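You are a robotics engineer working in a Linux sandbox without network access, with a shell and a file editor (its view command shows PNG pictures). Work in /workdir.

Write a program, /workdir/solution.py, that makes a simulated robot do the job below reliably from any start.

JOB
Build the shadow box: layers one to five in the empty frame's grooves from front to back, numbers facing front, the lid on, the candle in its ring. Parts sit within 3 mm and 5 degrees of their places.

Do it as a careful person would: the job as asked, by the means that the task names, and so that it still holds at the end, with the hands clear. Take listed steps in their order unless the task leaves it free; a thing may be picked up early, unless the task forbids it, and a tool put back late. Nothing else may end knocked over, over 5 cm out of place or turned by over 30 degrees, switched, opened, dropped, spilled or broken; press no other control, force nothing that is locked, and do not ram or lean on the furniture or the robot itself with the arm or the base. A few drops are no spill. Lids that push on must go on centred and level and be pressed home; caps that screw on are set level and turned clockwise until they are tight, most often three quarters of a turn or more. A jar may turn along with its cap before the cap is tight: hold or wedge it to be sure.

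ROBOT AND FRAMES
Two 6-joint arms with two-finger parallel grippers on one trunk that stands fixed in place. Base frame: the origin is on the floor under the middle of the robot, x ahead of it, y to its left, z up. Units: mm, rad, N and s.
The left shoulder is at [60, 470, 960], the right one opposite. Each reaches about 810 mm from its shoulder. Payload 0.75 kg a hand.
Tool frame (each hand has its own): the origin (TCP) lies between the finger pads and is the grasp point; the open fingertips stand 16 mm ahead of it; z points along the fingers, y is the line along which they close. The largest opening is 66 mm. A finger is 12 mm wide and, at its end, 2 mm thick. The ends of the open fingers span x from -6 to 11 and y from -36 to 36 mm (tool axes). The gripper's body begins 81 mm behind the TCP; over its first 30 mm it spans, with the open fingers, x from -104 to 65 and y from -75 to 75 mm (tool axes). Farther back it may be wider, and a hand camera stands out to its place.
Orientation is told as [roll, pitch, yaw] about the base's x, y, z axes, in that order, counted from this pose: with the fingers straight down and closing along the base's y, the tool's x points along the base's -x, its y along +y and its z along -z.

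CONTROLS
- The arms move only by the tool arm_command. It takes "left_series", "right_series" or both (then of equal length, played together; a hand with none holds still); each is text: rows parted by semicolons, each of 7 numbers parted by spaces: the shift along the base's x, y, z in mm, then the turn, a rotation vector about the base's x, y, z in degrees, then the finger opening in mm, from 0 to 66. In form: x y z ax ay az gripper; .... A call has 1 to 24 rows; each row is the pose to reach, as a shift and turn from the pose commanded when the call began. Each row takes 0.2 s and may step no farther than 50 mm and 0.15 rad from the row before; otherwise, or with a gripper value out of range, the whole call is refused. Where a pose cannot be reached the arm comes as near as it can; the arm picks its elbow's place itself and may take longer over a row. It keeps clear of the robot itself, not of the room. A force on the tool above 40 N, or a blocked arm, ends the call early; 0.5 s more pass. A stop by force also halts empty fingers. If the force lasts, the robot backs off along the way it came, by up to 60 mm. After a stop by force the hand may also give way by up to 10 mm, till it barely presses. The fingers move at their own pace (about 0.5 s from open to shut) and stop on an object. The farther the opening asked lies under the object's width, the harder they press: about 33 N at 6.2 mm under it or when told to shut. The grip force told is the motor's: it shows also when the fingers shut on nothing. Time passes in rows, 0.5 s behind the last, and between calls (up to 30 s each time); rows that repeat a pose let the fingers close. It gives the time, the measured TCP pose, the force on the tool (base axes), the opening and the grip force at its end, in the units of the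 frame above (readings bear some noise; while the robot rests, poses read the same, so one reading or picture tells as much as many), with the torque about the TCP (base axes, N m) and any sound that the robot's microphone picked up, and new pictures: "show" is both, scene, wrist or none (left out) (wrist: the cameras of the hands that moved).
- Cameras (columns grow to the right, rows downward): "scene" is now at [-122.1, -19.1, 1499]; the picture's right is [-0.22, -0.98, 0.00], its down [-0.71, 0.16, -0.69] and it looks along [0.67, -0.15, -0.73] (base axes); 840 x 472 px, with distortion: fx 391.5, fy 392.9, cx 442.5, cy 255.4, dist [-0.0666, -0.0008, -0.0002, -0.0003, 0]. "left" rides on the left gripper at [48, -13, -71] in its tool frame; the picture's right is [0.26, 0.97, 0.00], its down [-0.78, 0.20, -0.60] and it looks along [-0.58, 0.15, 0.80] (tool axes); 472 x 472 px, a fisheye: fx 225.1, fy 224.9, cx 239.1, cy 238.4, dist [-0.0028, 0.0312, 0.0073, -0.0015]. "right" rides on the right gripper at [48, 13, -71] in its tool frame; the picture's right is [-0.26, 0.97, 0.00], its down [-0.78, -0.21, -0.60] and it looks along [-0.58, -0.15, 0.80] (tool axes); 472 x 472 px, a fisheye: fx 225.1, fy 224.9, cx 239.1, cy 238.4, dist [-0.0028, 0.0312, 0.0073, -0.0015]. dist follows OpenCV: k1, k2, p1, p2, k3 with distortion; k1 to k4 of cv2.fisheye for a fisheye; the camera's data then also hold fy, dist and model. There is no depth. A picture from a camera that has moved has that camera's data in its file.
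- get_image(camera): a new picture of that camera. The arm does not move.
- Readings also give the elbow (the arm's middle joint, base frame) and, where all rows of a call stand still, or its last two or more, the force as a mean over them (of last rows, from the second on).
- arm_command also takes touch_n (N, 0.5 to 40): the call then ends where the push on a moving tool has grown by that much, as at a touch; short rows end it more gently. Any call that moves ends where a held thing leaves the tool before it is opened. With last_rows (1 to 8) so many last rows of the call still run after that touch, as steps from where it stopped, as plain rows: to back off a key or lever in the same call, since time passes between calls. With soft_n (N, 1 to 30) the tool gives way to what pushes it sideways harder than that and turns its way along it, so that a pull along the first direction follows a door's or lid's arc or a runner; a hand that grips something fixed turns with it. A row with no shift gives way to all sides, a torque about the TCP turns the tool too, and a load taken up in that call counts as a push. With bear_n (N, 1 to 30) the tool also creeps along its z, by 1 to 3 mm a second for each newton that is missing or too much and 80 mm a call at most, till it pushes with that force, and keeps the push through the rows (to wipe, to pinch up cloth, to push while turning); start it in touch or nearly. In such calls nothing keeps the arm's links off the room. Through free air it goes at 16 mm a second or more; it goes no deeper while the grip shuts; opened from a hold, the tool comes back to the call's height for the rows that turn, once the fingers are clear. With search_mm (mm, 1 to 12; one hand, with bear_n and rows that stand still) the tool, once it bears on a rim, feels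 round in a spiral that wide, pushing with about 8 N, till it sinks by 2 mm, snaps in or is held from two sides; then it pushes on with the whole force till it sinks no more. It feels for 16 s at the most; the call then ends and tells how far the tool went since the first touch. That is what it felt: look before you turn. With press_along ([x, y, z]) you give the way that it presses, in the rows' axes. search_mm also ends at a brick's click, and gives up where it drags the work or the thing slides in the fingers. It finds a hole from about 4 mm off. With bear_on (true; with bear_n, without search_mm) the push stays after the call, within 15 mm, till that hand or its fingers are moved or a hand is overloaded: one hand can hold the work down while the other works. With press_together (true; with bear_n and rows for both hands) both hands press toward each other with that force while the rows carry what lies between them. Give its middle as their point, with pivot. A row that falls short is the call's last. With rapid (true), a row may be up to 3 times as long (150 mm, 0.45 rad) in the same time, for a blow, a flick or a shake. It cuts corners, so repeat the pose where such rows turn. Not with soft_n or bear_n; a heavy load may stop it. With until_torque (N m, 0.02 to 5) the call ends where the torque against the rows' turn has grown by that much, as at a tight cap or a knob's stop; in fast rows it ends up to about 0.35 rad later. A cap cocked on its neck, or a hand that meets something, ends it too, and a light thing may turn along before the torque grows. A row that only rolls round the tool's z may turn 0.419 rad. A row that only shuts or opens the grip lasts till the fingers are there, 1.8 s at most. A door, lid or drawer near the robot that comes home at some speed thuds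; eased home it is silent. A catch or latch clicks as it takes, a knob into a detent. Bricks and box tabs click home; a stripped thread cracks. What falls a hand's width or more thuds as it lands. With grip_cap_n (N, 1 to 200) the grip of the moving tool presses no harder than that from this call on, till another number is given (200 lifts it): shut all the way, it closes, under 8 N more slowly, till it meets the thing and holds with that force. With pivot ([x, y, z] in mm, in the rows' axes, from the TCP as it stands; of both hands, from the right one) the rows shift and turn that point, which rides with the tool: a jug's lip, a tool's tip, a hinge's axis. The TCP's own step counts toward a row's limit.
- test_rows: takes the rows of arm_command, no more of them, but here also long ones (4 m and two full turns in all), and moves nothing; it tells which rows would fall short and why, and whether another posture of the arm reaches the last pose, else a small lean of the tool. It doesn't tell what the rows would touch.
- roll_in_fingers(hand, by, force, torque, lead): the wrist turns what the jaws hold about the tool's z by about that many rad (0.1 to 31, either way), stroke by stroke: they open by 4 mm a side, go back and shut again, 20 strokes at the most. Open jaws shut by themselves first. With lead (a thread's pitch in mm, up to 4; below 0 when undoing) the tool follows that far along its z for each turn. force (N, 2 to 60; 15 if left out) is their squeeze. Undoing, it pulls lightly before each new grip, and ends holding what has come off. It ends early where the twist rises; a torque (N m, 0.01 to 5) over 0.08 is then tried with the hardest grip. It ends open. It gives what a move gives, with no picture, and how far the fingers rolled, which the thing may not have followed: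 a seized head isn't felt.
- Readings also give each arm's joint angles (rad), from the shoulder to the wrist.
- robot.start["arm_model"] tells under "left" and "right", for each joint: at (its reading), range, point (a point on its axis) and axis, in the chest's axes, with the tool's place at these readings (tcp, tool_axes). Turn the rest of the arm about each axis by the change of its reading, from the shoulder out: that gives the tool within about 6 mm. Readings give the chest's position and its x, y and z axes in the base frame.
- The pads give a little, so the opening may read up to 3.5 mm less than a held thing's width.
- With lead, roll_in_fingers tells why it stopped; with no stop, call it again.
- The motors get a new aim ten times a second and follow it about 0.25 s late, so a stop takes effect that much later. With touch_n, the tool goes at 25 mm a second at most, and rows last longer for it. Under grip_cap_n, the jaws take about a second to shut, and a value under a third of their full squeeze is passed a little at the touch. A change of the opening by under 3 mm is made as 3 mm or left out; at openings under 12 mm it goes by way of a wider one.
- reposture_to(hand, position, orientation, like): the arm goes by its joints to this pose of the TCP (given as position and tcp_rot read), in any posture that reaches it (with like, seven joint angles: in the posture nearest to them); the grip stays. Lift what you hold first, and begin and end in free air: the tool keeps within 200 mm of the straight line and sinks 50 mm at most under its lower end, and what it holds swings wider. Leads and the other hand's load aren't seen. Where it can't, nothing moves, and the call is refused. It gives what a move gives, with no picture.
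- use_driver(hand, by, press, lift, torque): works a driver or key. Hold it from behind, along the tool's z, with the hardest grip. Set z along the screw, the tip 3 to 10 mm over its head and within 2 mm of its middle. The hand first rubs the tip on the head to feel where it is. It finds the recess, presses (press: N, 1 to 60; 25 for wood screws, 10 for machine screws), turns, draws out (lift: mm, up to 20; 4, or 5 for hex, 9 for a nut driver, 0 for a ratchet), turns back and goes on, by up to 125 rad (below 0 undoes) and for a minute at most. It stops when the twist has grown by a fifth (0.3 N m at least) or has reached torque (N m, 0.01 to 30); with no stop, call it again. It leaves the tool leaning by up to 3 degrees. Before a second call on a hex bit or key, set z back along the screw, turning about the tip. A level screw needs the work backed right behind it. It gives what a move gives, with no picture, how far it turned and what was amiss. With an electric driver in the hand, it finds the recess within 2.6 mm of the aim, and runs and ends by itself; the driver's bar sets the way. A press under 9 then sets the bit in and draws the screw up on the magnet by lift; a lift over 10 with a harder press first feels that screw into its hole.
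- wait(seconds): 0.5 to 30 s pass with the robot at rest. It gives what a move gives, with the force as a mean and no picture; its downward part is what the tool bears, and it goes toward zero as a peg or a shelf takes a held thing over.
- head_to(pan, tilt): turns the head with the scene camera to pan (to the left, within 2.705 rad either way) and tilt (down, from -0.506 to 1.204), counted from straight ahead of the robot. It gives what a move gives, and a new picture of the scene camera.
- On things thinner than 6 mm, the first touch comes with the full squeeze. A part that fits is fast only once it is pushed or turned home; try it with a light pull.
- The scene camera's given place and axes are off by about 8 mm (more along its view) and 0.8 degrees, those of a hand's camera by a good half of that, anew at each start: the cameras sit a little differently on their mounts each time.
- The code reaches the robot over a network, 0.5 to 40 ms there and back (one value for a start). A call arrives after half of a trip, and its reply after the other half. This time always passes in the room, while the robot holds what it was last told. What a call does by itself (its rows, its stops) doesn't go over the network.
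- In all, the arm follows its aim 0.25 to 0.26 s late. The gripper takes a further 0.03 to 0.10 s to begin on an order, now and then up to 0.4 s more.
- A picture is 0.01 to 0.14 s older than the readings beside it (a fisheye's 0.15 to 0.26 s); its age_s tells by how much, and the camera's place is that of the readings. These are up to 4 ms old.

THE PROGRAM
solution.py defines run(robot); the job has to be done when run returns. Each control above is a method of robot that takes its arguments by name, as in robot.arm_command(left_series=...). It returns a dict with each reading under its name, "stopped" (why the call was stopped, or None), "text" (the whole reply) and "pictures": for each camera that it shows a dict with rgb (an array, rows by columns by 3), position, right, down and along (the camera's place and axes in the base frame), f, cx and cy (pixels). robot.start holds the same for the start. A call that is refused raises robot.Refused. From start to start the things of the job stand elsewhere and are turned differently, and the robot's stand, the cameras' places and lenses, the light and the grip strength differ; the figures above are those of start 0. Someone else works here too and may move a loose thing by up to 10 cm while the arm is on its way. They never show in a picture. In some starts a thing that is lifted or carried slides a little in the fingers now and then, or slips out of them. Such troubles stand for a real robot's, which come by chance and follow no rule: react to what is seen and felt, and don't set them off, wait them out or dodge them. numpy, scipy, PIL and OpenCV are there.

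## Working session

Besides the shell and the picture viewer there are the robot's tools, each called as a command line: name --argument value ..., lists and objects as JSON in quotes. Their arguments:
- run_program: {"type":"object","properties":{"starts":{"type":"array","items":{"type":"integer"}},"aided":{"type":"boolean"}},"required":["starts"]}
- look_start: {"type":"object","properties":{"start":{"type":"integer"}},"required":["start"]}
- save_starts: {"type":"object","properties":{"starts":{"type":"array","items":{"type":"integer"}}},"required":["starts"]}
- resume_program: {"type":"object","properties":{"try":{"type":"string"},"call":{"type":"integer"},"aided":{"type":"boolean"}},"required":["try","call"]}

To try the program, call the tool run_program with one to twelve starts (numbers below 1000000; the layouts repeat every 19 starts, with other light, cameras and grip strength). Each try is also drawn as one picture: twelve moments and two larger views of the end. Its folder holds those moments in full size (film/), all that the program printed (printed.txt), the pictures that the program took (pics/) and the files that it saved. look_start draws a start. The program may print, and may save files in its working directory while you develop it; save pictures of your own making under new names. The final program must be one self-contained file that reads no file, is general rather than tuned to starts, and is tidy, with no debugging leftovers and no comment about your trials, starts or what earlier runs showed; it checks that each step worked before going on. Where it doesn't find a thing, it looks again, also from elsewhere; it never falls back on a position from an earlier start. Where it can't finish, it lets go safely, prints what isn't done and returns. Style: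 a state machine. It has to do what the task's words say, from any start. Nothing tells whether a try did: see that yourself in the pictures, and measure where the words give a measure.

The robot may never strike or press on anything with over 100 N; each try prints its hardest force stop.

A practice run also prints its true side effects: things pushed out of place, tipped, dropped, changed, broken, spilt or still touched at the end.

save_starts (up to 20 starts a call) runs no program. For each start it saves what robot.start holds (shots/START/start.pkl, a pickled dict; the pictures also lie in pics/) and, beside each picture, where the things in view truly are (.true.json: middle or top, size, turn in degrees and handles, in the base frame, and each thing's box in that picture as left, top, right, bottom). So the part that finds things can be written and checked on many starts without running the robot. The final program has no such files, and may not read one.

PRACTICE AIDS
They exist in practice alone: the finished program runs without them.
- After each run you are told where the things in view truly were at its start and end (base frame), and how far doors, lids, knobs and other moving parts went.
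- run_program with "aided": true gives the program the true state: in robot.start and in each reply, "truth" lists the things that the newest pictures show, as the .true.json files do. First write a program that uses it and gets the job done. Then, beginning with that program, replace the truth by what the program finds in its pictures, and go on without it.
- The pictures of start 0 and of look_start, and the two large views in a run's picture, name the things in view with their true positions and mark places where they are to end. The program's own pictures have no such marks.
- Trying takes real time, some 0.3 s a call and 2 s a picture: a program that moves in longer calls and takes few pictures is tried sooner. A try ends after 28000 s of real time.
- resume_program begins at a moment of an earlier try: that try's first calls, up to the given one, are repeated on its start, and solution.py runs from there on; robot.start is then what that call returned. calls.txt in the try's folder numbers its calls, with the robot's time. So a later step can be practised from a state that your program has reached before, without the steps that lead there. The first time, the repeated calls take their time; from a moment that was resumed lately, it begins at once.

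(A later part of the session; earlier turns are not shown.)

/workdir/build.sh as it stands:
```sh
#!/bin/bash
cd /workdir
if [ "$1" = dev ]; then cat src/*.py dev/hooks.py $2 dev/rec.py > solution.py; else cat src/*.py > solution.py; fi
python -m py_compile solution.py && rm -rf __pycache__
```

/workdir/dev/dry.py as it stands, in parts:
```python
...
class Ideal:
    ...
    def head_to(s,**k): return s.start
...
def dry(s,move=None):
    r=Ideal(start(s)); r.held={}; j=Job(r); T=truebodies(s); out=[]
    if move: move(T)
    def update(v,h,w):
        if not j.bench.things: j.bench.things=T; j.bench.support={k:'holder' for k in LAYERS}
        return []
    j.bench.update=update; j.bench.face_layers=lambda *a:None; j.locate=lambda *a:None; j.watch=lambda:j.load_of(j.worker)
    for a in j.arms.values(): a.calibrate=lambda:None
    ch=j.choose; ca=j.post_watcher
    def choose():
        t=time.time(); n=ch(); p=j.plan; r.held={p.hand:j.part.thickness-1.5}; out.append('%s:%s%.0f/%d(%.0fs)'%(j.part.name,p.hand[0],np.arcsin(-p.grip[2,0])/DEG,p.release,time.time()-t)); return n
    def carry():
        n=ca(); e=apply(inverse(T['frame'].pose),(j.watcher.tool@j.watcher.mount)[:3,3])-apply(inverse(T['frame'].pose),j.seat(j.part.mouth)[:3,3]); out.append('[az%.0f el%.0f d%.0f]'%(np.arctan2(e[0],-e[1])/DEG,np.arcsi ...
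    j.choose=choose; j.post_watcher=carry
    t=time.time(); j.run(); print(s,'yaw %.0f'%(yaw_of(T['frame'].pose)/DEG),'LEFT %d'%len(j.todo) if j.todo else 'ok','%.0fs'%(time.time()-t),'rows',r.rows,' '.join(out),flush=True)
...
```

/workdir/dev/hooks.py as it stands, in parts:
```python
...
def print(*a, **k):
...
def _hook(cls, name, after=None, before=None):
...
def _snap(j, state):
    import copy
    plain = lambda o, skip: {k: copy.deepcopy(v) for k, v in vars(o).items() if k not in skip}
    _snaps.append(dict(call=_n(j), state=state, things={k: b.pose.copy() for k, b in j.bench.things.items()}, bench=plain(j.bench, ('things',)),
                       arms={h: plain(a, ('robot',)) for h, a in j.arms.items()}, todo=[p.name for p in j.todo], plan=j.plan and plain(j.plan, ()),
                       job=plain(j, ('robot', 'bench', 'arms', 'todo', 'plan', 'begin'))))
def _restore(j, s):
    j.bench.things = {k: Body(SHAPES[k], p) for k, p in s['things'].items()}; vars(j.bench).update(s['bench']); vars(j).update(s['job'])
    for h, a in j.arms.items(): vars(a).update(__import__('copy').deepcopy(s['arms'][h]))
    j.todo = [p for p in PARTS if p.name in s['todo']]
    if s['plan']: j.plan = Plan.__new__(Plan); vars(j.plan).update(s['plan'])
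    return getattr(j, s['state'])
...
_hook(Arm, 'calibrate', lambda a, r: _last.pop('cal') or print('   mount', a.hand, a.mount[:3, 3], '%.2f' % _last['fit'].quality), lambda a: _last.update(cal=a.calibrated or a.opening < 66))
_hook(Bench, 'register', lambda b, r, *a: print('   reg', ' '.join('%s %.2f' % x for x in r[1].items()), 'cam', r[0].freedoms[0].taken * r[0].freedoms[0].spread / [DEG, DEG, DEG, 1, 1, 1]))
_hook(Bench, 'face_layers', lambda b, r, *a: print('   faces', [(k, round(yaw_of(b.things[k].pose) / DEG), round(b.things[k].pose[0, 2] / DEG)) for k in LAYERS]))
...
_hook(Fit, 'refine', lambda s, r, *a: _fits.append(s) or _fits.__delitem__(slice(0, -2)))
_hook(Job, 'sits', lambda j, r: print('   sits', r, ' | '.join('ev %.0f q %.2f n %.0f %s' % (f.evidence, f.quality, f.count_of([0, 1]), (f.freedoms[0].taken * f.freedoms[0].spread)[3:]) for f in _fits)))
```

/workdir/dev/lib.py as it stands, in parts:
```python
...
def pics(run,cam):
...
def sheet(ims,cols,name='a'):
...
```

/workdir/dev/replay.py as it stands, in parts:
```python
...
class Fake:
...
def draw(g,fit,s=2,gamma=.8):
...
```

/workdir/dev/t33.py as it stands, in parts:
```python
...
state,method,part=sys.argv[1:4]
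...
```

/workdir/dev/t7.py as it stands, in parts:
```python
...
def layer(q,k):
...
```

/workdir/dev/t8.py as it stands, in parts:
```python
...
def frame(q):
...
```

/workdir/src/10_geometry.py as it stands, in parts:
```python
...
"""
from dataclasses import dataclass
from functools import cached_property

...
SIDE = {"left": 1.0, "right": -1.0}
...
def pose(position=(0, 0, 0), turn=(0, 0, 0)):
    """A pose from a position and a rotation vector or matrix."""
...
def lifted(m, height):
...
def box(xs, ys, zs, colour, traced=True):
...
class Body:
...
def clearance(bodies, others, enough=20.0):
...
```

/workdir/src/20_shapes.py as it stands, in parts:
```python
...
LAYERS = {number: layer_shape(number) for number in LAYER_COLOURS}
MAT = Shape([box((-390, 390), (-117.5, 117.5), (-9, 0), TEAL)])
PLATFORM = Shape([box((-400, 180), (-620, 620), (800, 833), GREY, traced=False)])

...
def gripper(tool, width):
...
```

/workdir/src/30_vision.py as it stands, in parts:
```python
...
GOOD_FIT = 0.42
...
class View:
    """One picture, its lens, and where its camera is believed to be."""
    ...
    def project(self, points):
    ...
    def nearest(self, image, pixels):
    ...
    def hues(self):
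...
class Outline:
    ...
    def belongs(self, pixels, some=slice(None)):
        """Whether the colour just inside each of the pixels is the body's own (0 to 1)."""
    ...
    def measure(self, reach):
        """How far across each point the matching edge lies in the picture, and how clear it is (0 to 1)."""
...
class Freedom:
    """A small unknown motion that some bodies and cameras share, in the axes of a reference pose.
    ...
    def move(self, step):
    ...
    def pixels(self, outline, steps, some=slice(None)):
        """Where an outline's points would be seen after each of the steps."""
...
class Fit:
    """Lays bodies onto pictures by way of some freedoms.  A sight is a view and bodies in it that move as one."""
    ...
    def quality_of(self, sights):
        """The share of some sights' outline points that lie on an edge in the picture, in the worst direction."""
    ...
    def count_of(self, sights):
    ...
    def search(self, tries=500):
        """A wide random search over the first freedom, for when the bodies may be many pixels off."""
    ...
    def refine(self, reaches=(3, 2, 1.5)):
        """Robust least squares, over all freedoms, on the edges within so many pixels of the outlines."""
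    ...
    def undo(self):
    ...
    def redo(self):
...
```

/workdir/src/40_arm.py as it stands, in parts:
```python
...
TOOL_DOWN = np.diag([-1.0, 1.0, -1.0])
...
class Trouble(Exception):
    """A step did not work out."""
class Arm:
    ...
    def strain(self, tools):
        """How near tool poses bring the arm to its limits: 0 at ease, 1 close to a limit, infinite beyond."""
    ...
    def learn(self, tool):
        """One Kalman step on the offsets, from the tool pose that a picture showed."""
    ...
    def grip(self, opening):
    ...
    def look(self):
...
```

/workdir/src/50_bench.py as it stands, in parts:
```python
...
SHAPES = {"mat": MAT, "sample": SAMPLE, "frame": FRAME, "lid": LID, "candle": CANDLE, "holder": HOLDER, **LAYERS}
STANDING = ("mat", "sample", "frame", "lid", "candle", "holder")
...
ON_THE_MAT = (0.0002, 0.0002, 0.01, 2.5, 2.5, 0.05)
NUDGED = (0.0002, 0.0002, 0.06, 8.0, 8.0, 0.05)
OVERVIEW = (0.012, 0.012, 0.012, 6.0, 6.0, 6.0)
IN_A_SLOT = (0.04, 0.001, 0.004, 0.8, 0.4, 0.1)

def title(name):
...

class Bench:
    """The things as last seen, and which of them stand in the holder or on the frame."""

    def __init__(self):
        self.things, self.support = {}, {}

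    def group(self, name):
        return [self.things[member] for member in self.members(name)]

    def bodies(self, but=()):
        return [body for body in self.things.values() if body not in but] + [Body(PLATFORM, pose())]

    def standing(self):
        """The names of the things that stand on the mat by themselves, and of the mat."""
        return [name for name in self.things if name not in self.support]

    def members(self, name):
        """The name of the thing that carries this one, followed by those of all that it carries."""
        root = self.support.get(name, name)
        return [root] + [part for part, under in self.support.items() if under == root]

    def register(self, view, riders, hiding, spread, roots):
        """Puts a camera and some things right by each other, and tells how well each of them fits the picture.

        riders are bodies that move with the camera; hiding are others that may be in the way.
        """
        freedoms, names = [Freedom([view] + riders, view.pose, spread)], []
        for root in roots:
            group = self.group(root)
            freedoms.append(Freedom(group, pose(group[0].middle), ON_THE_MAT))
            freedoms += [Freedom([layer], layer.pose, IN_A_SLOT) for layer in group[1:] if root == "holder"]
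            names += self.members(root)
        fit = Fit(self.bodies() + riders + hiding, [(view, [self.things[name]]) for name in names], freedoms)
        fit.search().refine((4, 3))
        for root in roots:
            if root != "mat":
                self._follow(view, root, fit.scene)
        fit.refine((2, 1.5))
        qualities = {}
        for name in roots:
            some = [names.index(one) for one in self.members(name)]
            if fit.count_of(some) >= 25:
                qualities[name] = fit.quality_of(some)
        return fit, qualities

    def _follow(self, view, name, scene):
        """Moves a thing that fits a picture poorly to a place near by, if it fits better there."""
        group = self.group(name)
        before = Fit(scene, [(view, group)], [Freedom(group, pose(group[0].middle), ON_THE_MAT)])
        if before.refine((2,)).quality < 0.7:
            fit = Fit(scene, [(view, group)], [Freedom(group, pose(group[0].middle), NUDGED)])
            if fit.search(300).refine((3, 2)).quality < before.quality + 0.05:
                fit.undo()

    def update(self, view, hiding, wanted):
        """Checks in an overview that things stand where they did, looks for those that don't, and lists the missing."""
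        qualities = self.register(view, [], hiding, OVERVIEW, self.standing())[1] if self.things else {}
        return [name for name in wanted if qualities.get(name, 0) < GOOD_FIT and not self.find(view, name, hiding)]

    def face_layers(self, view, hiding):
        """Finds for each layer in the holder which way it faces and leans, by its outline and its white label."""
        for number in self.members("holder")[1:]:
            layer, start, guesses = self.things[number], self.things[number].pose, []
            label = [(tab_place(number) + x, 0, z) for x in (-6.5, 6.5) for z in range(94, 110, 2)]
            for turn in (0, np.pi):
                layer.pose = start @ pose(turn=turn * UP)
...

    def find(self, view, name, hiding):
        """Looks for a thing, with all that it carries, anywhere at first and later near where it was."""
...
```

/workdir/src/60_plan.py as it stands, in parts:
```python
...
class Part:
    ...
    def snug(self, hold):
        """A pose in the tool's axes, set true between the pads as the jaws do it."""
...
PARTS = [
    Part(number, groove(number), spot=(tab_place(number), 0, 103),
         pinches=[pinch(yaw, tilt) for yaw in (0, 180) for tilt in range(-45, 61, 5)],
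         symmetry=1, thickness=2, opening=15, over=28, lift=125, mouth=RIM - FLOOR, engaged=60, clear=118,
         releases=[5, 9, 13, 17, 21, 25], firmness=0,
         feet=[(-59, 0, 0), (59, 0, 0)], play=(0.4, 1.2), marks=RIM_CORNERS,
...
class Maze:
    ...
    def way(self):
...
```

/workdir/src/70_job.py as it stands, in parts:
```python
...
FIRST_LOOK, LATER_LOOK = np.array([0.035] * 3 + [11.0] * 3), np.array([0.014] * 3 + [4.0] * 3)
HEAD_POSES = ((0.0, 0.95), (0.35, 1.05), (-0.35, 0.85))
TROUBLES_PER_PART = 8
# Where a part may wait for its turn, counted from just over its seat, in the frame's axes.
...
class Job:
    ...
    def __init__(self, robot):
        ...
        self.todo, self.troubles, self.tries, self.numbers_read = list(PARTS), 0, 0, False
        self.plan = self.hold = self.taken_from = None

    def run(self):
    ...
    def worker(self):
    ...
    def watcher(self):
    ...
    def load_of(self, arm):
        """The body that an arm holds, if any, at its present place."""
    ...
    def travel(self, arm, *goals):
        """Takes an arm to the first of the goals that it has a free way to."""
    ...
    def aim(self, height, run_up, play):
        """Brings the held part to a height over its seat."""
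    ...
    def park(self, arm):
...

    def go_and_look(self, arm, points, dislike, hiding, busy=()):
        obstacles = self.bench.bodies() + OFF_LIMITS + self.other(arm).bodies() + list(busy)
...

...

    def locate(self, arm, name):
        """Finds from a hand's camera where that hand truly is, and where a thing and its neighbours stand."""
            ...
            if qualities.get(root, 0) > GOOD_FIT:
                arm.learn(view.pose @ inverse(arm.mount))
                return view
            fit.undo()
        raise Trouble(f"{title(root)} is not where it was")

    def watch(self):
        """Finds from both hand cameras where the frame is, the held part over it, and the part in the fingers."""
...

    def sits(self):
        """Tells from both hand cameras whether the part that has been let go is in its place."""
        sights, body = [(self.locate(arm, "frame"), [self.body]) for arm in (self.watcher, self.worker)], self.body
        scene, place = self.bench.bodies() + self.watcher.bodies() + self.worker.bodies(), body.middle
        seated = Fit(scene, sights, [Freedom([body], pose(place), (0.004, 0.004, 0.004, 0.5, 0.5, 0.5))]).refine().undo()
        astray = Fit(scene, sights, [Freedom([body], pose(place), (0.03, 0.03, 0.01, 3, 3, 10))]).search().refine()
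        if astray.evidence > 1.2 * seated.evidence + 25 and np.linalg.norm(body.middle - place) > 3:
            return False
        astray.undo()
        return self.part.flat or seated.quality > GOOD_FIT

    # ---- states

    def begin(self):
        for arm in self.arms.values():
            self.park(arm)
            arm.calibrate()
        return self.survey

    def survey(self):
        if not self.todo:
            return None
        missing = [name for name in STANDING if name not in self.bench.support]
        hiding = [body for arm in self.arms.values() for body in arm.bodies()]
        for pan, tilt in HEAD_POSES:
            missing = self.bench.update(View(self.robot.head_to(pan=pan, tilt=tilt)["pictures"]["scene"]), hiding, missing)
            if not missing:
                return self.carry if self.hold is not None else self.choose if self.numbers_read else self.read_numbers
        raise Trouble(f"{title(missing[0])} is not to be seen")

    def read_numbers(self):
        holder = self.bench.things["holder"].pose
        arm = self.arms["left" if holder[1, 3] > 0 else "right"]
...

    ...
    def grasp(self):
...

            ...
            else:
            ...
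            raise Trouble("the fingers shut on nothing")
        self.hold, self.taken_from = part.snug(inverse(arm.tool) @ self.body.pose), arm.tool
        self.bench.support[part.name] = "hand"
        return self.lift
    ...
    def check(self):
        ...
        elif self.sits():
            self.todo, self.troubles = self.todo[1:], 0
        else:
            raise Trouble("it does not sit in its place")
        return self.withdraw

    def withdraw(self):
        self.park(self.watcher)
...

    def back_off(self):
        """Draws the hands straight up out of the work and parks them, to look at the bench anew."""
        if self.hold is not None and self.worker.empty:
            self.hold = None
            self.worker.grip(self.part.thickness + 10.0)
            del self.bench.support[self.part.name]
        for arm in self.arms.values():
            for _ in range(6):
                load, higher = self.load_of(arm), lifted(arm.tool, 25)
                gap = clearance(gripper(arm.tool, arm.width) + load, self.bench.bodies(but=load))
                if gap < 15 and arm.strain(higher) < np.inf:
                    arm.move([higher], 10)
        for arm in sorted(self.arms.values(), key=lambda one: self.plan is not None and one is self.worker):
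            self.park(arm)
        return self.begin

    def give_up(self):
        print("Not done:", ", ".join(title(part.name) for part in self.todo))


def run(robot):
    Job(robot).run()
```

View /workdir/v/a.png

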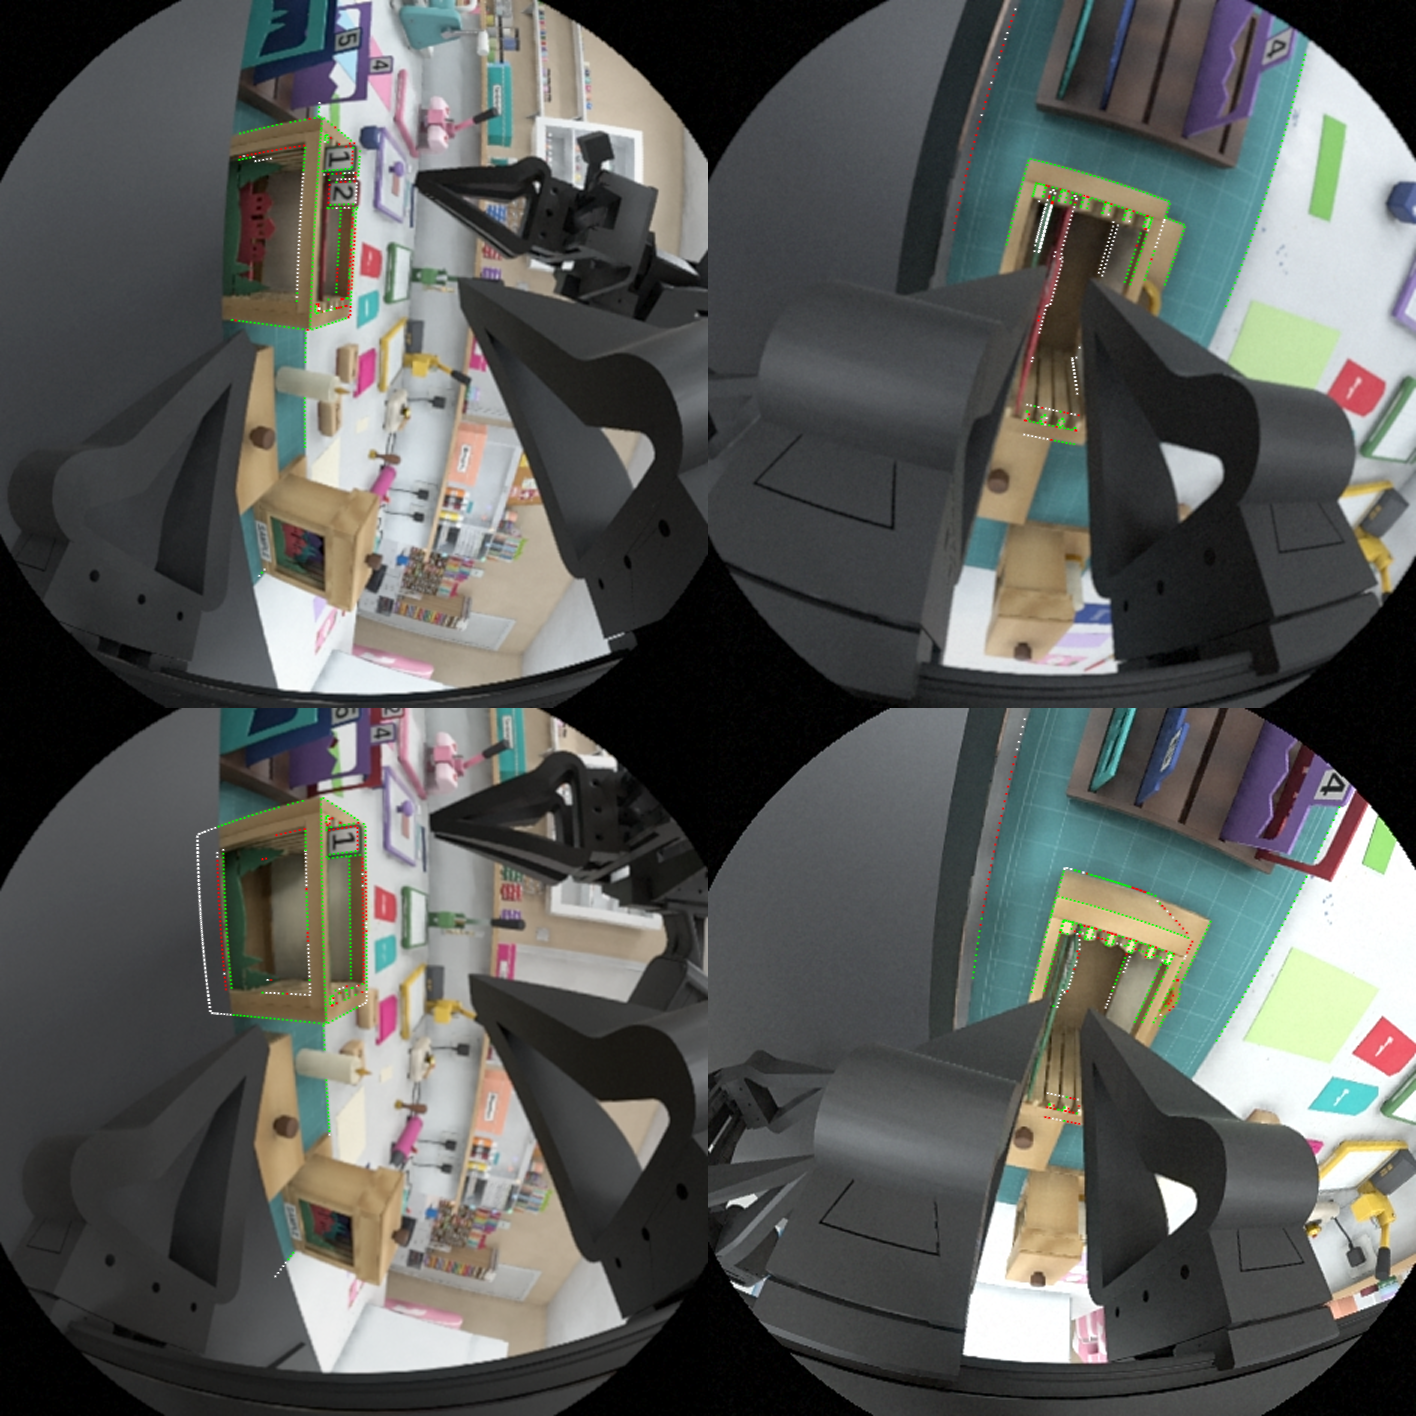

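```bash
cd /workdir && cat > dev/ed.py <<'E'
def sub(f, a, b, n=1):
    s=open(f).read(); assert s.count(a)>=1, (f,a)
    if n==1: assert s.count(a)==1, (f,a,s.count(a))
    open(f,'w').write(s.replace(a,b))
def between(f,a,b,new):
    s=open(f).read(); i=s.index(a); j=s.index(b,i) if b else len(s); open(f,'w').write(s[:i]+new+s[j:])
G,S,V,A,B,P,J=['/workdir/src/'+x+'.py' for x in ('10_geometry','20_shapes','30_vision','40_arm','50_bench','60_plan','70_job')]
H='/workdir/dev/hooks.py'
E
cd dev && python - <<'E'
from ed import *
sub(G,'from dataclasses import dataclass\n','from contextlib import suppress\nfrom dataclasses import dataclass, replace\n')
sub(S,'box((-400, 180), (-620, 620), (800, 833)','box((-400, 186), (-620, 620), (800, 835)')
between(B,'class Bench:','    def _follow','''class Bench:
    """The things as last seen, and which of them stand in the holder or on the frame."""

    def __init__(self):
        self.things, self.support, self.platform = {}, {}, Body(PLATFORM, pose())

    def group(self, name):
        return [self.things[member] for member in self.members(name)]

    def bodies(self, but=()):
        return [body for body in self.things.values() if body not in but] + [self.platform]

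    def standing(self):
        """The names of the things that stand on the mat by themselves, and of the mat."""
        return [name for name in self.things if name not in self.support]

    def members(self, name):
        """The name of the thing that carries this one, followed by those of all that it carries."""
        root = self.support.get(name, name)
        return [root] + [part for part, under in self.support.items() if under == root]

    def forget(self, name):
        del self.things[name], self.support[name]

    def register(self, view, riders, hiding, spread, roots):
        """Puts a camera and some things right by each other, and tells how well each of them fits the picture.

        riders are bodies that move with the camera; hiding are others that may be in the way.
        """
        freedoms, sights, owners = [Freedom([view] + riders, view.pose, spread)], [], []
        for root in roots:
            group, shown = self.group(root), self._shown(root)
            freedoms.append(Freedom(group, pose(group[0].middle), ON_THE_MAT))
            freedoms += [Freedom([layer], layer.pose, IN_A_SLOT) for layer in group[1:] if root == "holder"]
            sights += [(view, [body]) for body in shown]
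            owners += [root] * len(shown)
        fit = Fit(self.bodies() + riders + hiding, sights, freedoms)
        fit.search().refine((4, 3))
        for root in roots:
            if root != "mat":
                self._follow(view, root, fit.scene)
        fit.refine((2, 1.5))
        own = {root: [owner == root for owner in owners] for root in roots}
        return fit, {root: fit.quality_of(own[root]) for root in roots if fit.count_of(own[root]) >= 25}

    def _shown(self, root):
        """The bodies by which a thing is known in a picture; layers inside the frame are too dark for that."""
        return [self.things[name] for name in self.members(root) if root != "frame" or name not in LAYERS]

''')
sub(B,'''        group = self.group(name)
        before = Fit(scene, [(view, group)], [Freedom(group, pose(group[0].middle), ON_THE_MAT)])''','''        group, sights = self.group(name), [(view, self._shown(name))]
        before = Fit(scene, sights, [Freedom(group, pose(group[0].middle), ON_THE_MAT)])''')
sub(B,'fit = Fit(scene, [(view, group)], [Freedom(group, pose(group[0].middle), NUDGED)])','fit = Fit(scene, sights, [Freedom(group, pose(group[0].middle), NUDGED)])')
between(B,'    def update(self','    def face_layers','''    def update(self, view, riders, hiding, spread, wanted):
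        """Checks in an overview that things stand where they did, looks for those that don't, and lists the missing."""
        qualities = self.register(view, riders, hiding, spread, self.standing())[1] if self.things else {}
        doubtful = [name for name in wanted if qualities.get(name, 0) < GOOD_FIT]
        return [name for name in doubtful if not self.find(view, name, riders + hiding)]

''')
sub(B,'''OVERVIEW = (0.012, 0.012, 0.012, 6.0, 6.0, 6.0)
''','')
sub(J,'''HEAD_POSES = ((0.0, 0.95), (0.35, 1.05), (-0.35, 0.85))
''','''HEAD_LOOK = np.array([0.012] * 3 + [6.0] * 3)
HEAD_POSES = ((0.0, 0.95), (0.35, 1.05), (-0.35, 0.85))
SEARCH_SPOTS = ((330, 380, 1030), (330, 120, 1030), (470, 250, 1030))  # for the left hand; mirrored for the right
''')
sub(J,'self.plan = self.hold = self.taken_from = None','self.plan = self.hold = self.origin = None')
sub(J,'''                arm.learn(view.pose @ inverse(arm.mount))
''','''                arm.learn(view.pose @ inverse(arm.mount))
                bench.platform.pose = pose((arm.tool - arm.reading)[:3, 3] * [1, 1, 0])
''')
sub(J,'''    def locate(self, arm, name):''','''    def overviews(self):
        """Pictures of the bench, from the head and then from the free hands, each with its arm and its likely error."""
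        for pan, tilt in HEAD_POSES:
            yield View(self.robot.head_to(pan=pan, tilt=tilt)["pictures"]["scene"]), None, HEAD_LOOK
        for arm in self.arms.values():
            for x, y, z in () if self.load_of(arm) else SEARCH_SPOTS:
                self.travel(arm, pose([x, y * SIDE[arm.hand], z], TOOL_DOWN))
                yield arm.look(), arm, FIRST_LOOK
            self.park(arm)

    def locate(self, arm, name):''')
between(J,'    def sits(self):','    # ---- states','''    def sits(self):
        """Tells from the hand cameras whether the part that has been let go is in its place."""
        arms = [self.watcher] + [self.worker] * (not self.part.flat)
        sights, body = [(self.locate(arm, "frame"), [self.body]) for arm in arms], self.body
        scene, place = self.bench.bodies() + self.watcher.bodies() + self.worker.bodies(), body.middle
        seated = Fit(scene, sights, [Freedom([body], pose(place), (0.004, 0.004, 0.004, 0.5, 0.5, 0.5))])
        if seated.refine().undo().quality > GOOD_FIT:
            return True
        astray = Fit(scene, sights, [Freedom([body], pose(place), (0.03, 0.03, 0.01, 3, 3, 10))]).search().refine()
        if astray.quality > 0.65 and astray.evidence > 60:
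            return np.linalg.norm(body.middle - place) < 3
        astray.undo()
        if not self.part.flat:
            self.bench.forget(self.part.name)
        return self.part.flat  # a layer that is down in its groove may show too little of itself

''')
between(J,'    def survey(self):','    def read_numbers','''    def survey(self):
        if not self.todo:
            return None
        missing = [name for name in STANDING if name not in self.bench.support]
        for view, viewer, spread in self.overviews():
            hiding = [body for arm in self.arms.values() if arm is not viewer for body in arm.bodies()]
            missing = self.bench.update(view, viewer.bodies() if viewer else [], hiding, spread, missing)
            if not missing:
                self.park_both()
                return self.carry if self.hold is not None else self.choose if self.numbers_read else self.read_numbers
        raise Trouble(f"{title(missing[0])} is not to be seen")

''')
sub(J,'''    def go_and_look(''','''    def park_both(self):
        for arm in sorted(self.arms.values(), key=lambda one: self.plan is not None and one is self.worker):
            self.park(arm)

    def go_and_look(''')
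sub(J,'''        self.hold, self.taken_from = part.snug(inverse(arm.tool) @ self.body.pose), arm.tool
''','''        self.hold, self.origin = part.snug(inverse(arm.tool) @ self.body.pose), self.body.pose
''')
sub(J,'''            self.todo, self.troubles = self.todo[1:], 0
        else:
            raise Trouble("it does not sit in its place")
        return self.withdraw
''','''            self.todo, self.troubles = self.todo[1:], 0
        else:
            raise Trouble("it does not sit in its place")
        self.park_both()
        return self.survey
''')
between(J,'    def withdraw(self):','def run(robot)','''    def back_off(self):
        """Draws the hands straight up out of the work and parks them, to look at the bench anew."""
        if self.hold is not None and self.worker.empty:
            self.hold = None
            self.worker.grip(self.part.thickness + 10.0)
            self.body.pose, self.bench.support[self.part.name] = self.origin, "holder"
            if not self.part.flat:
                self.bench.forget(self.part.name)
        for arm in self.arms.values():
            for _ in range(6):
                load, higher = self.load_of(arm), lifted(arm.tool, 25)
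                gap = clearance(gripper(arm.tool, arm.width) + load, self.bench.bodies(but=load))
                if gap < 15 and arm.strain(higher) < np.inf:
                    arm.move([higher], 10)
        self.park_both()
        return self.begin

    def give_up(self):
        """Sets a held part down where it came from, clears the hands and tells what is left."""
        troubles = Trouble, self.robot.Refused
        if self.hold is not None:
            arm, self.tries = self.worker, 0
            self.plan = replace(self.plan, base="mat", seat=inverse(self.bench.things["mat"].pose) @ self.origin)
            with suppress(*troubles):
                self.back_off()
                self.carry()
                self.aim(20, self.part.clear, (2, 2))
            with suppress(*troubles):
                for _ in range(60):
                    if arm.push < 5:
                        arm.move([lifted(arm.tool, -8)], 5)
            self.hold = None
            arm.grip(self.part.thickness + 10.0)
        with suppress(*troubles):
            self.back_off()
        print("Not done:", ", ".join(title(part.name) for part in self.todo) or "parking the hands")


''')
sub(H,"_hook(Bench, 'register', lambda b, r, *a: print('   reg', ' '.join('%s %.2f' % x for x in r[1].items())","_hook(Bench, 'register', lambda b, r, *a: print('   reg', ' '.join('%s %.2f' % x for x in r[1].items())")
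sub(H,"bench=plain(j.bench, ('things',))","bench=plain(j.bench, ('things', 'platform')), platform=j.bench.platform.pose")
sub(H,"    j.todo = [p for p in PARTS","    j.bench.platform.pose = s.get('platform', pose(((lambda a: a.tool - a.reading)(j.arms['left']))[:3, 3] * [1, 1, 0]))\n    j.todo = [p for p in PARTS")
sub(H,"f.count_of([0, 1])","f.count_of(range(len(f.sights)))")
sub(H,"_hook(Job, 'sits', lambda j, r: print('   sits', r,","_hook(Job, 'sits', lambda j, r: print('   sits', r,")
sub(H,"for f in _fits)))","for f in _fits if f.sights[0][1][0].shape is SHAPES[j.part.name] and len(f.sights) < 3)))")
sub('dry.py','def update(v,h,w):','def update(*a):')
sub('dry.py',"j.locate=lambda *a:None;","j.locate=lambda *a:None; j.sits=lambda:True;")
E
cd .. && ./build.sh dev && cd dev && export OMP_NUM_THREADS=1 && (python t33.py check sits 0 > /tmp/a0 & python t33.py check sits 1 > /tmp/a1; wait) 2>&1 | tail -5; cat /tmp/a0 /tmp/a1 | wc -l; grep -hv "sits True" /tmp/a0 /tmp/a1; grep -h "|" /tmp/a0 /tmp/a1;  cat /tmp/a0 /tmp/a1 | sort -k4 -n | head -4; grep -h "lid\|candle" /tmp/a0 /tmp/a1 | sort -k5 -n | head -3
```

```text
95
017_start19 132 2 0.68    sits True ev 9 q 0.40 n 18 [0.2 0.2 0.2] | ev 8 q 0.52 n 13 [-0.5  0.2  1.3]
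017_start19 176 3 0.70    sits True ev 15 q 0.34 n 25 [0.2 0.  0.3] | ev 7 q 0.26 n 27 [ 0.5 -0.4  6.3]
017_start27 96 2 0.65    sits True ev 19 q 0.40 n 45 [ 0.3 -0.3  0.3] | ev 18 q 0.42 n 41 [ 0.8 -0.3  0.2]
017_start31 48 1 0.86    sits True ev 17 q 0.10 n 63 [0.  0.3 0. ] | ev 17 q 0.11 n 63 [-0.6  1.5 -1.4]
016_start0 96 2 0.74    sits True ev 3 q 0.15 n 10 [ 0.1 -0.1  0.1] | ev 8 q 0.52 n 13 [-0.6 -1.1  2.6]
016_start0 144 3 0.69    sits True ev 3 q 0.04 n 22 [0.1 0.1 0.2] | ev 11 q 0.06 n 95 [ 2.2 -0.4 25.5]
016_start0 243 5 0.71    sits True ev 3 q 0.16 n 10 [0.1 0.1 0.1] | ev 7 q 0.47 n 12 [0.5 0.4 1.5]
016_start7 106 2 0.65    sits True ev 18 q 0.08 n 61 [0.1 0.3 0. ] | ev 42 q 0.25 n 97 [ 1.5 -0.4  7.9]
016_start7 155 3 0.78    sits True ev 12 q 0.07 n 42 [0.3 0.3 0.2] | ev 12 q 0.05 n 116 [ 2.4 -0.5 32.5]
016_start7 203 4 0.84    sits True ev 13 q 0.11 n 34 [ 0.1 -0.5  0.6] | ev 27 q 0.87 n 29 [ 2.2 -1.3  1.6]
016_start7 250 5 0.85    sits True ev 10 q 0.09 n 34 [-0.1 -0.3  0. ] | ev 9 q 0.09 n 64 [ 2.1  1.6 22.6]
016_start16 58 1 0.82    sits True ev 26 q 0.07 n 68 [-0.   0.4  0.1] | ev 27 q 0.14 n 79 [0.6 0.6 7.6]
016_start16 105 2 0.82    sits True ev 20 q 0.13 n 49 [-0.   0.5  0. ] | ev 28 q 0.52 n 52 [1.5 0.9 1.8]
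016_start16 151 3 0.83    sits True ev 16 q 0.23 n 35 [0.  0.2 0. ] | ev 22 q 0.54 n 38 [1.1 0.1 1.6]
017_start30 46 1 0.67    sits True ev 36 q 0.27 n 60 [ 0.2 -0.3  0.2] | ev 30 q 0.30 n 48 [ 1.6  0.1 -0.4]
017_start30 153 3 0.92    sits True ev 30 q 0.35 n 63 [-0.1  0.5  0.3] | ev 34 q 0.37 n 66 [0.8 0.4 1.4]
017_start32 247 5 0.86    sits True ev 16 q 0.35 n 35 [0.4 0.5 0.3] | ev 0 q 0.00 n 0 [  0.5  -1.2 -26.9]
016_start3 68 1 0.67    sits True ev 13 q 0.31 n 20 [ 0.4 -0.2 -0. ] | ev 20 q 0.97 n 20 [ 0.4 -0.3  2.6]
016_start3 118 2 0.73    sits True ev 15 q 0.18 n 33 [ 0.5 -0.3 -0. ] | ev 25 q 0.66 n 35 [-0.2 -1.4  2.5]
016_start3 165 3 0.74    sits True ev 24 q 0.32 n 41 [-0.3  0.3  0. ] | ev 29 q 0.62 n 44 [-0.7 -0.4  1.8]
016_start3 214 4 0.84    sits True ev 25 q 0.32 n 39 [ 0.2 -0.5  0.6] | ev 32 q 0.76 n 38 [-0.4 -1.9  1.5]
016_start6 110 2 0.70    sits True ev 29 q 0.12 n 66 [ 0.1 -0.7  0.1] | ev 35 q 0.53 n 64 [ 2.2 -1.   1.3]
016_start6 158 3 0.80    sits True ev 10 q 0.20 n 25 [-0.  -0.4  0. ] | ev 17 q 0.60 n 26 [ 0.9 -0.9  2. ]
016_start6 249 5 0.85    sits True ev 6 q 0.07 n 27 [ 0.  -0.1  0.1] | ev 10 q 0.10 n 66 [-1.2 -4.6 26.4]
016_start13 113 2 0.77    sits True ev 14 q 0.15 n 45 [0.  0.2 0. ] | ev 19 q 0.36 n 47 [1.  0.3 1.6]
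016_start13 157 3 0.85    sits True ev 18 q 0.30 n 35 [ 0.   0.2 -0. ] | ev 23 q 0.63 n 34 [1.4 0.5 1.9]
016_start13 204 4 0.70    sits True ev 1 q 0.02 n 15 [-0. -0.  0.] | ev 13 q 0.91 n 14 [-0.1 -1.3  3.1]
016_start13 249 5 0.87    sits True ev 18 q 0.16 n 37 [ 0.4 -0.1  0.5] | ev 29 q 0.71 n 39 [ 2.2 -0.6  0.7]
016_start18 112 2 0.82    sits True ev 13 q 0.16 n 39 [-0. -0.  0.] | ev 19 q 0.40 n 40 [ 0.3 -0.7  2. ]
016_start18 249 3 0.81    sits True ev 15 q 0.23 n 32 [-0.4 -0.1  0. ] | ev 22 q 0.58 n 34 [-0.9 -1.4  1.7]
016_start18 305 4 0.85    sits True ev 17 q 0.12 n 42 [-0.5 -0.1  0.5] | ev 33 q 0.90 n 35 [-1.  -2.   1.9]
016_start18 352 5 0.81    sits True ev 16 q 0.14 n 33 [-0.1 -0.   0. ] | ev 26 q 0.68 n 37 [-0.3 -2.1  1.8]
017_start27 273 lid 0.57 0.97    sits True ev 291 q 0.82 n 325 [-0.   0.1  0.2]
016_start18 434 candle 0.59 0.67    sits True ev 51 q 0.59 n 80 [-0.1 -0.3  0.4]
016_start5 275 lid 0.59 0.89    sits True ev 400 q 0.89 n 441 [ 0.1 -0.  -0.1]
016_start7 106 2 0.65    sits True ev 18 q 0.08 n 61 [0.1 0.3 0. ] | ev 42 q 0.25 n 97 [ 1.5 -0.4  7.9]
016_start5 313 candle 0.92 0.58    sits True ev 76 q 0.86 n 84 [-0.2 -0.2  0.5]
016_start18 434 candle 0.59 0.67    sits True ev 51 q 0.59 n 80 [-0.1 -0.3  0.4]
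017_start27 309 candle 0.73 0.67    sits True ev 81 q 0.69 n 105 [-0.1  0.  -0.3]
```

```bash
cd /workdir/dev && export OMP_NUM_THREADS=1 && sed -i "s/print(run,k,j.part.name,.*/print(run,k,j.part.name,' '.join(re.findall(r'frame (\\\\d\\\\.\\\\d\\\\d)',' '.join(L))),'' if method=='sits' else 'Q %.2f %.2f'%(g['_last']['fit'].quality_of([0,1]),g['_last']['fit'].quality_of(range(2,len(g['_last']['fit'].sights)))),[l for l in L if 'sits' in l or 'watch' in l][-1][:125],flush=True)/" t33.py && ((python t33.py insert watch 0; python t33.py release watch 0) > /tmp/a0 & (python t33.py insert watch 1; python t33.py release watch 1) > /tmp/a1; wait) 2>&1 | tail -5; cat /tmp/a0 /tmp/a1 | wc -l; cat /tmp/a0 /tmp/a1 | sort -k5 -n | head -5 | cut -c1-150; echo;  cat /tmp/a0 /tmp/a1 | sort -k6 -n | head -12 | cut -c1-150
```

```text
132
017_start27 271 lid  Q 0.46 0.79    [271] watch q [46, 0, 52, 89] n [172, 0, 116, 145] feet [ 0.8 -1.3  0.3] rot [-0.7 -0.5 -0.4] hold [0.8 0.2 0.1] [
017_start27 267 lid  Q 0.49 0.79    [267] watch q [49, 0, 49, 93] n [201, 0, 97, 122] feet [-0.5  0.3 11.9] rot [-0.1  0.1  0.3] hold [1.  0.2 0.2] [-
016_start18 431 candle  Q 0.57 0.84    [431] watch q [92, 52, 64, 92] n [42, 259, 11, 119] feet [0.5 1.2 2.8] rot [ 0.   2.6 -0.3] hold [-0.5 -0.2 -1.
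016_start3 56 1  Q 0.59 0.72    [56] watch q [59, 0, 72] n [205, 0, 325] feet [ -0.1   0.2 101. ] rot [-0.3 -0.   0.4] hold [-1.3  0.   0.4] [0.  1.7 
017_start23 277 lid  Q 0.64 0.78    [277] watch q [64, 0, 50, 91] n [190, 0, 91, 206] feet [ 1.  -0.1 12.7] rot [-0.  -0.2 -0.3] hold [-1.2 -0.1 -1. ]

016_start0 230 5  Q 0.77 0.29    sits/watch TROUBLE it or the frame is not where it should be [np.float64(0.71), np.float64(0.82), np.float64(0.29)]
016_start16 267 5  Q 0.86 0.34    sits/watch TROUBLE it or the frame is not where it should be [np.float64(0.83), np.float64(0.95), np.float64(0.34)]
016_start13 236 5  Q 0.83 0.41    sits/watch TROUBLE it or the frame is not where it should be [np.float64(0.87), np.float64(0.78), np.float64(0.41)]
017_start27 217 5  Q 0.81 0.41    sits/watch TROUBLE it or the frame is not where it should be [np.float64(0.9), np.float64(0.76), np.float64(0.41)]
017_start30 239 5  Q 0.83 0.41    sits/watch TROUBLE it or the frame is not where it should be [np.float64(0.81), np.float64(0.84), np.float64(0.41)]
016_start6 236 5  Q 0.85 0.42    sits/watch TROUBLE it or the frame is not where it should be [np.float64(0.83), np.float64(0.84), np.float64(0.42)]
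016_start7 237 5  Q 0.81 0.46    [237] watch q [82, 80, 46] n [384, 337, 113] feet [ -0.4  -0.1 101. ] rot [ 0.3 -0.2  0.2] hold [-1.5  0.1 -1. ] [-0.
017_start30 190 4  Q 0.78 0.46    [190] watch q [69, 92, 46] n [203, 138, 170] feet [ 0.5  0.4 98.5] rot [-0.1  0.1  0.1] hold [-1.  -0.2  0.5] [0.2 0
016_start16 376 candle  Q 0.75 0.48    [376] watch q [56, 82, 42, 55] n [154, 375, 29, 138] feet [-0.7 -0.2  2.6] rot [ 0.  -0.6  0.9] hold [-2.  -0.2
017_start23 233 5  Q 0.96 0.49    [233] watch q [97, 92, 49] n [418, 192, 133] feet [-0.1 -0.5 99.4] rot [-0.1  0.  -0.1] hold [1.9 0.  1.2] [ 0.2 -7.
017_start21 206 5  Q 0.77 0.51    [206] watch q [87, 62, 51] n [396, 243, 111] feet [ 0.3  0.5 99.5] rot [-0.1 -0.5  0.1] hold [-0.1 -0.1 -0.6] [ 0.1 
017_start27 36 1  Q 0.68 0.53    [36] watch q [66, 72, 53] n [468, 197, 242] feet [-0.1  1.  99.1] rot [ 0.2 -0.2 -0.1] hold [-1.2 -0.1 -2.2] [ 0.2  0
```

```bash
cd /workdir/dev && export OMP_NUM_THREADS=1 && cat > t35.py <<'E'
"""draws watch fits, zoomed: RUN:call ... (call = the second picture of a watch that ends a state)"""
from replay import *
import io,contextlib
g=load(None,False); ims=[]
for a in sys.argv[1:]:
    run,k=a.split(':'); k=int(k); r=Fake(run); s=[s for s in pickle.load(open(f'../runs/{run}/snaps.pkl','rb')) if s['call']==k][0]
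    j=g['Job'](r); g['_restore'](j,s); pics={kw['camera']:rep for n,kw,rep in r._all[k-1:k+1] if n=='get_image'}; r.__dict__['get_image']=lambda camera:pics[camera]
    try: j.watch()
    except g['Trouble']: g['_last']['fit'].redo()
    f=g['_last']['fit']; v=f.sights[0][0]; im=draw(g,f,3)[0]; c=v.project((j.body.middle+j.bench.things['frame'].middle)/2+[0,0,15])
    ims.append(cv2.getRectSubPix(im,(700,700),tuple(map(float,c*3))))
sheet(ims,2)
E
python t35.py 016_start0:230 016_start16:267 017_start30:190 017_start27:267 | cut -c1-120
```

```text
   [0] watch q [69, 92, 46] n [203, 138, 170] feet [ 0.5  0.4 98.5] rot [-0.1  0.1  0.1] hold [-1.  -0.2  0.5] [0.2 0.2 
        TRUE-mine [-186.3   52.8 -103. ] yaw 0 tilt 3
   [0] watch q [49, 0, 49, 93] n [201, 0, 97, 122] feet [-0.5  0.3 11.9] rot [-0.1  0.1  0.3] hold [1.  0.2 0.2] [-0.1 -
        TRUE-mine [ 176.9   -9.9 -111.4] yaw 0 tilt 0
```

View /workdir/v/a.png

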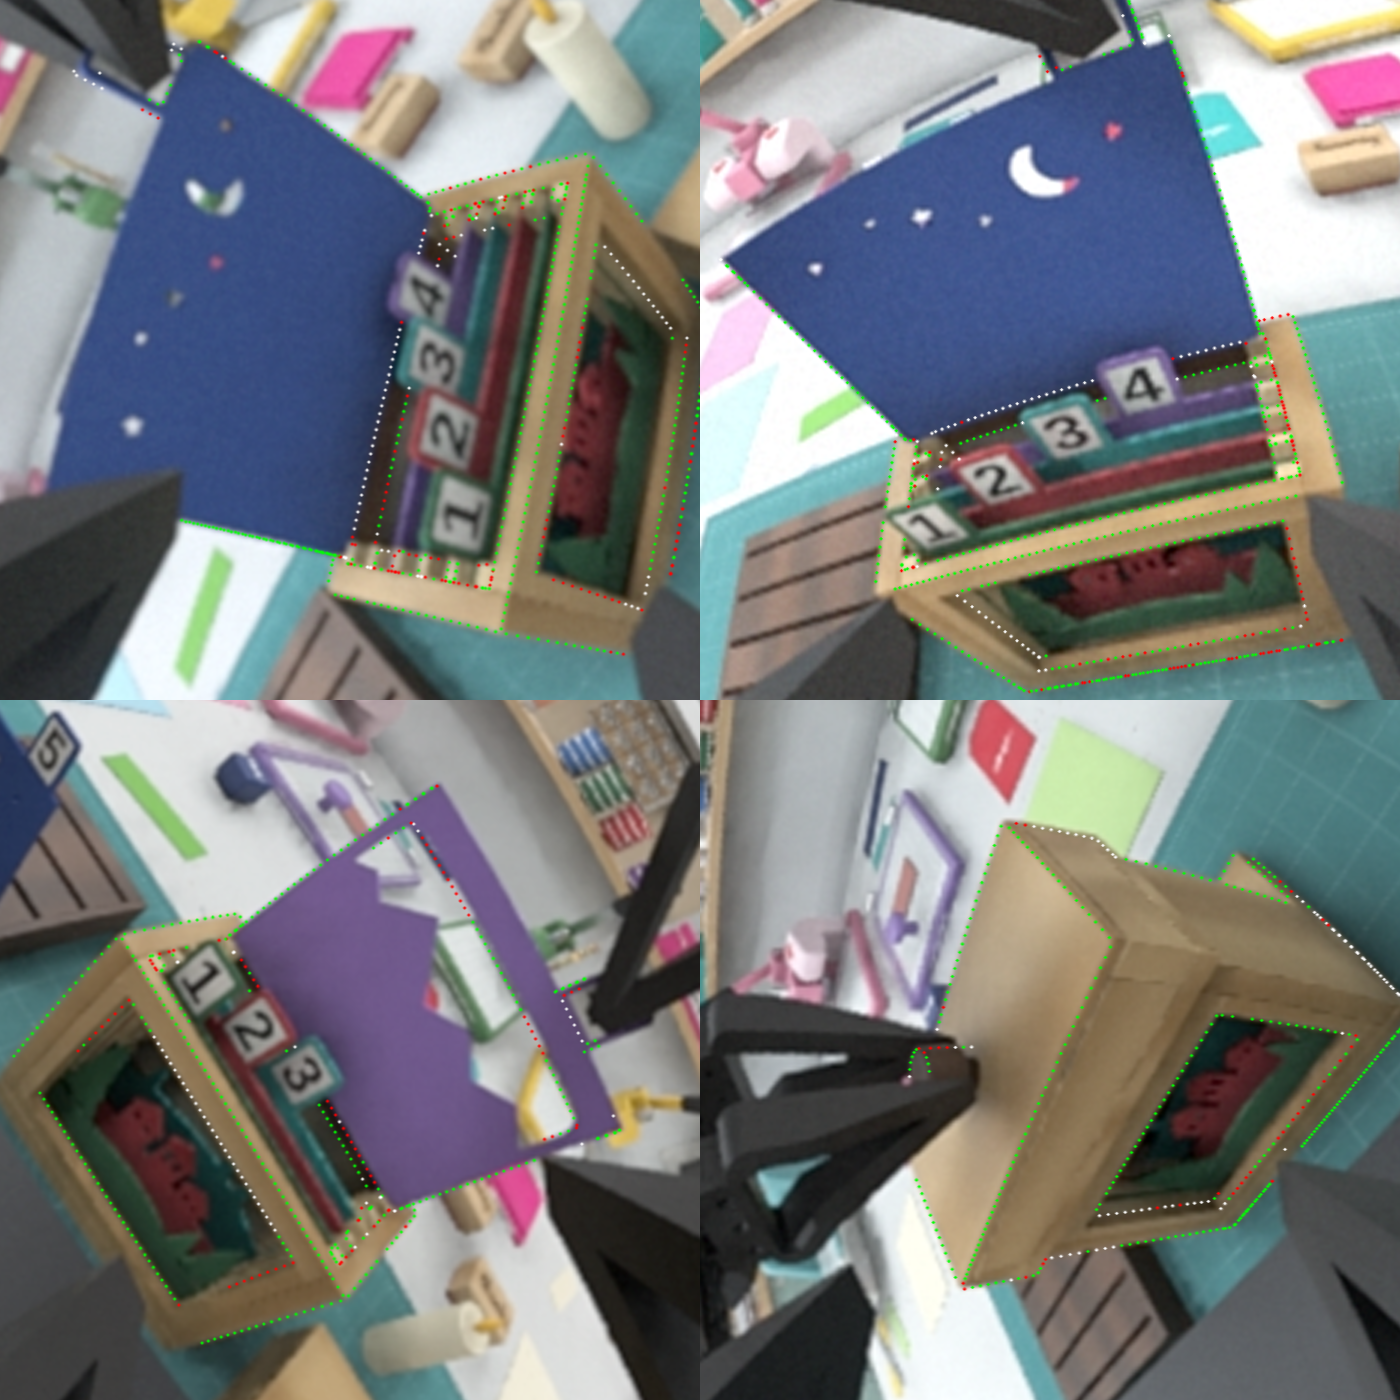

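```bash
cd /workdir/dev && export OMP_NUM_THREADS=1 && cat >> t35.py <<'E'
if len(sys.argv)==2:
    for v,bs in f.sights[0:3:2]:
        o=g['Outline'](v,f.scene,bs); off,w=o.measure(1.5); bad=np.flatnonzero(w<.1)
        print(v.tint,v.brightness)
        for i in bad[::8]:
            px=o.pixels[i]; print(px,'step',o.step[i].round(2)*100,'own %.2f'%o.belongs(o.pixels[None])[0,i],'hue',o.hues[i]*100,'in',v.nearest(v.balanced,px+o.inward[i]),'out',v.nearest(v.balanced,px-o.inward[i]))
E
python t35.py 017_start27:267 | cut -c1-170
```

```text
   [0] watch q [49, 0, 49, 93] n [201, 0, 97, 122] feet [-0.5  0.3 11.9] rot [-0.1  0.1  0.3] hold [1.  0.2 0.2] [-0.1 -2.4  0.3]
        TRUE-mine [ 176.9   -9.9 -111.4] yaw 0 tilt 0
[1. 1. 1.] 223.33333
[311.   96.3] step [ 50. -42. -75.] own 0.99 hue [38.1 65.6 65.1] in [35.9 52.3 50.6] out [96.  80.8 59.1]
[329.2 113.2] step [ 50. -42. -75.] own 0.92 hue [38.1 65.6 65.1] in [26.9 39.1 37.5] out [83.9 72.4 52.7]
[346.9 131. ] step [ 50. -42. -75.] own 0.75 hue [38.1 65.6 65.1] in [31.1 42.3 39.1] out [69.9 59.6 41.9]
[333.  116.8] step [ 50. -42. -75.] own 0.96 hue [38.1 65.6 65.1] in [24.5 36.8 35. ] out [73.9 64.2 47.7]
[229.3 216.8] step [-74. -62. -27.] own 1.00 hue [70.7 57.7 40.8] in [97.1 74.6 51. ] out [94.8 79.6 72.2]
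[285.6 200.4] step [72. 57. 38.] own 1.00 hue [71.3 57.7 39.8] in [52.5 40.8 25.1] out [77.7 63.9 44.6]
[261.9 200.5] step [74. 56. 37.] own 1.00 hue [70.7 57.7 40.8] in [53.6 41.9 25.7] out [50.1 42.  27.8]
[1. 1. 1.] 223.33333
[244.8  77.9] step [ 67.   6. -74.] own 1.00 hue [70.7 57.7 40.8] in [134.6 111.4  83.5] out [183.5 202.5 142. ]
[234.6  75.2] step [-67.  -6.  74.] own 1.00 hue [70.7 57.7 40.8] in [127.6 103.2  76.6] out [189.  208.6 146.1]
[181.9 156.4] step [-73. -52. -44.] own 0.99 hue [71.  52.9 46.5] in [62.  51.7 49.6] out [42.6 27.  31.5]
```

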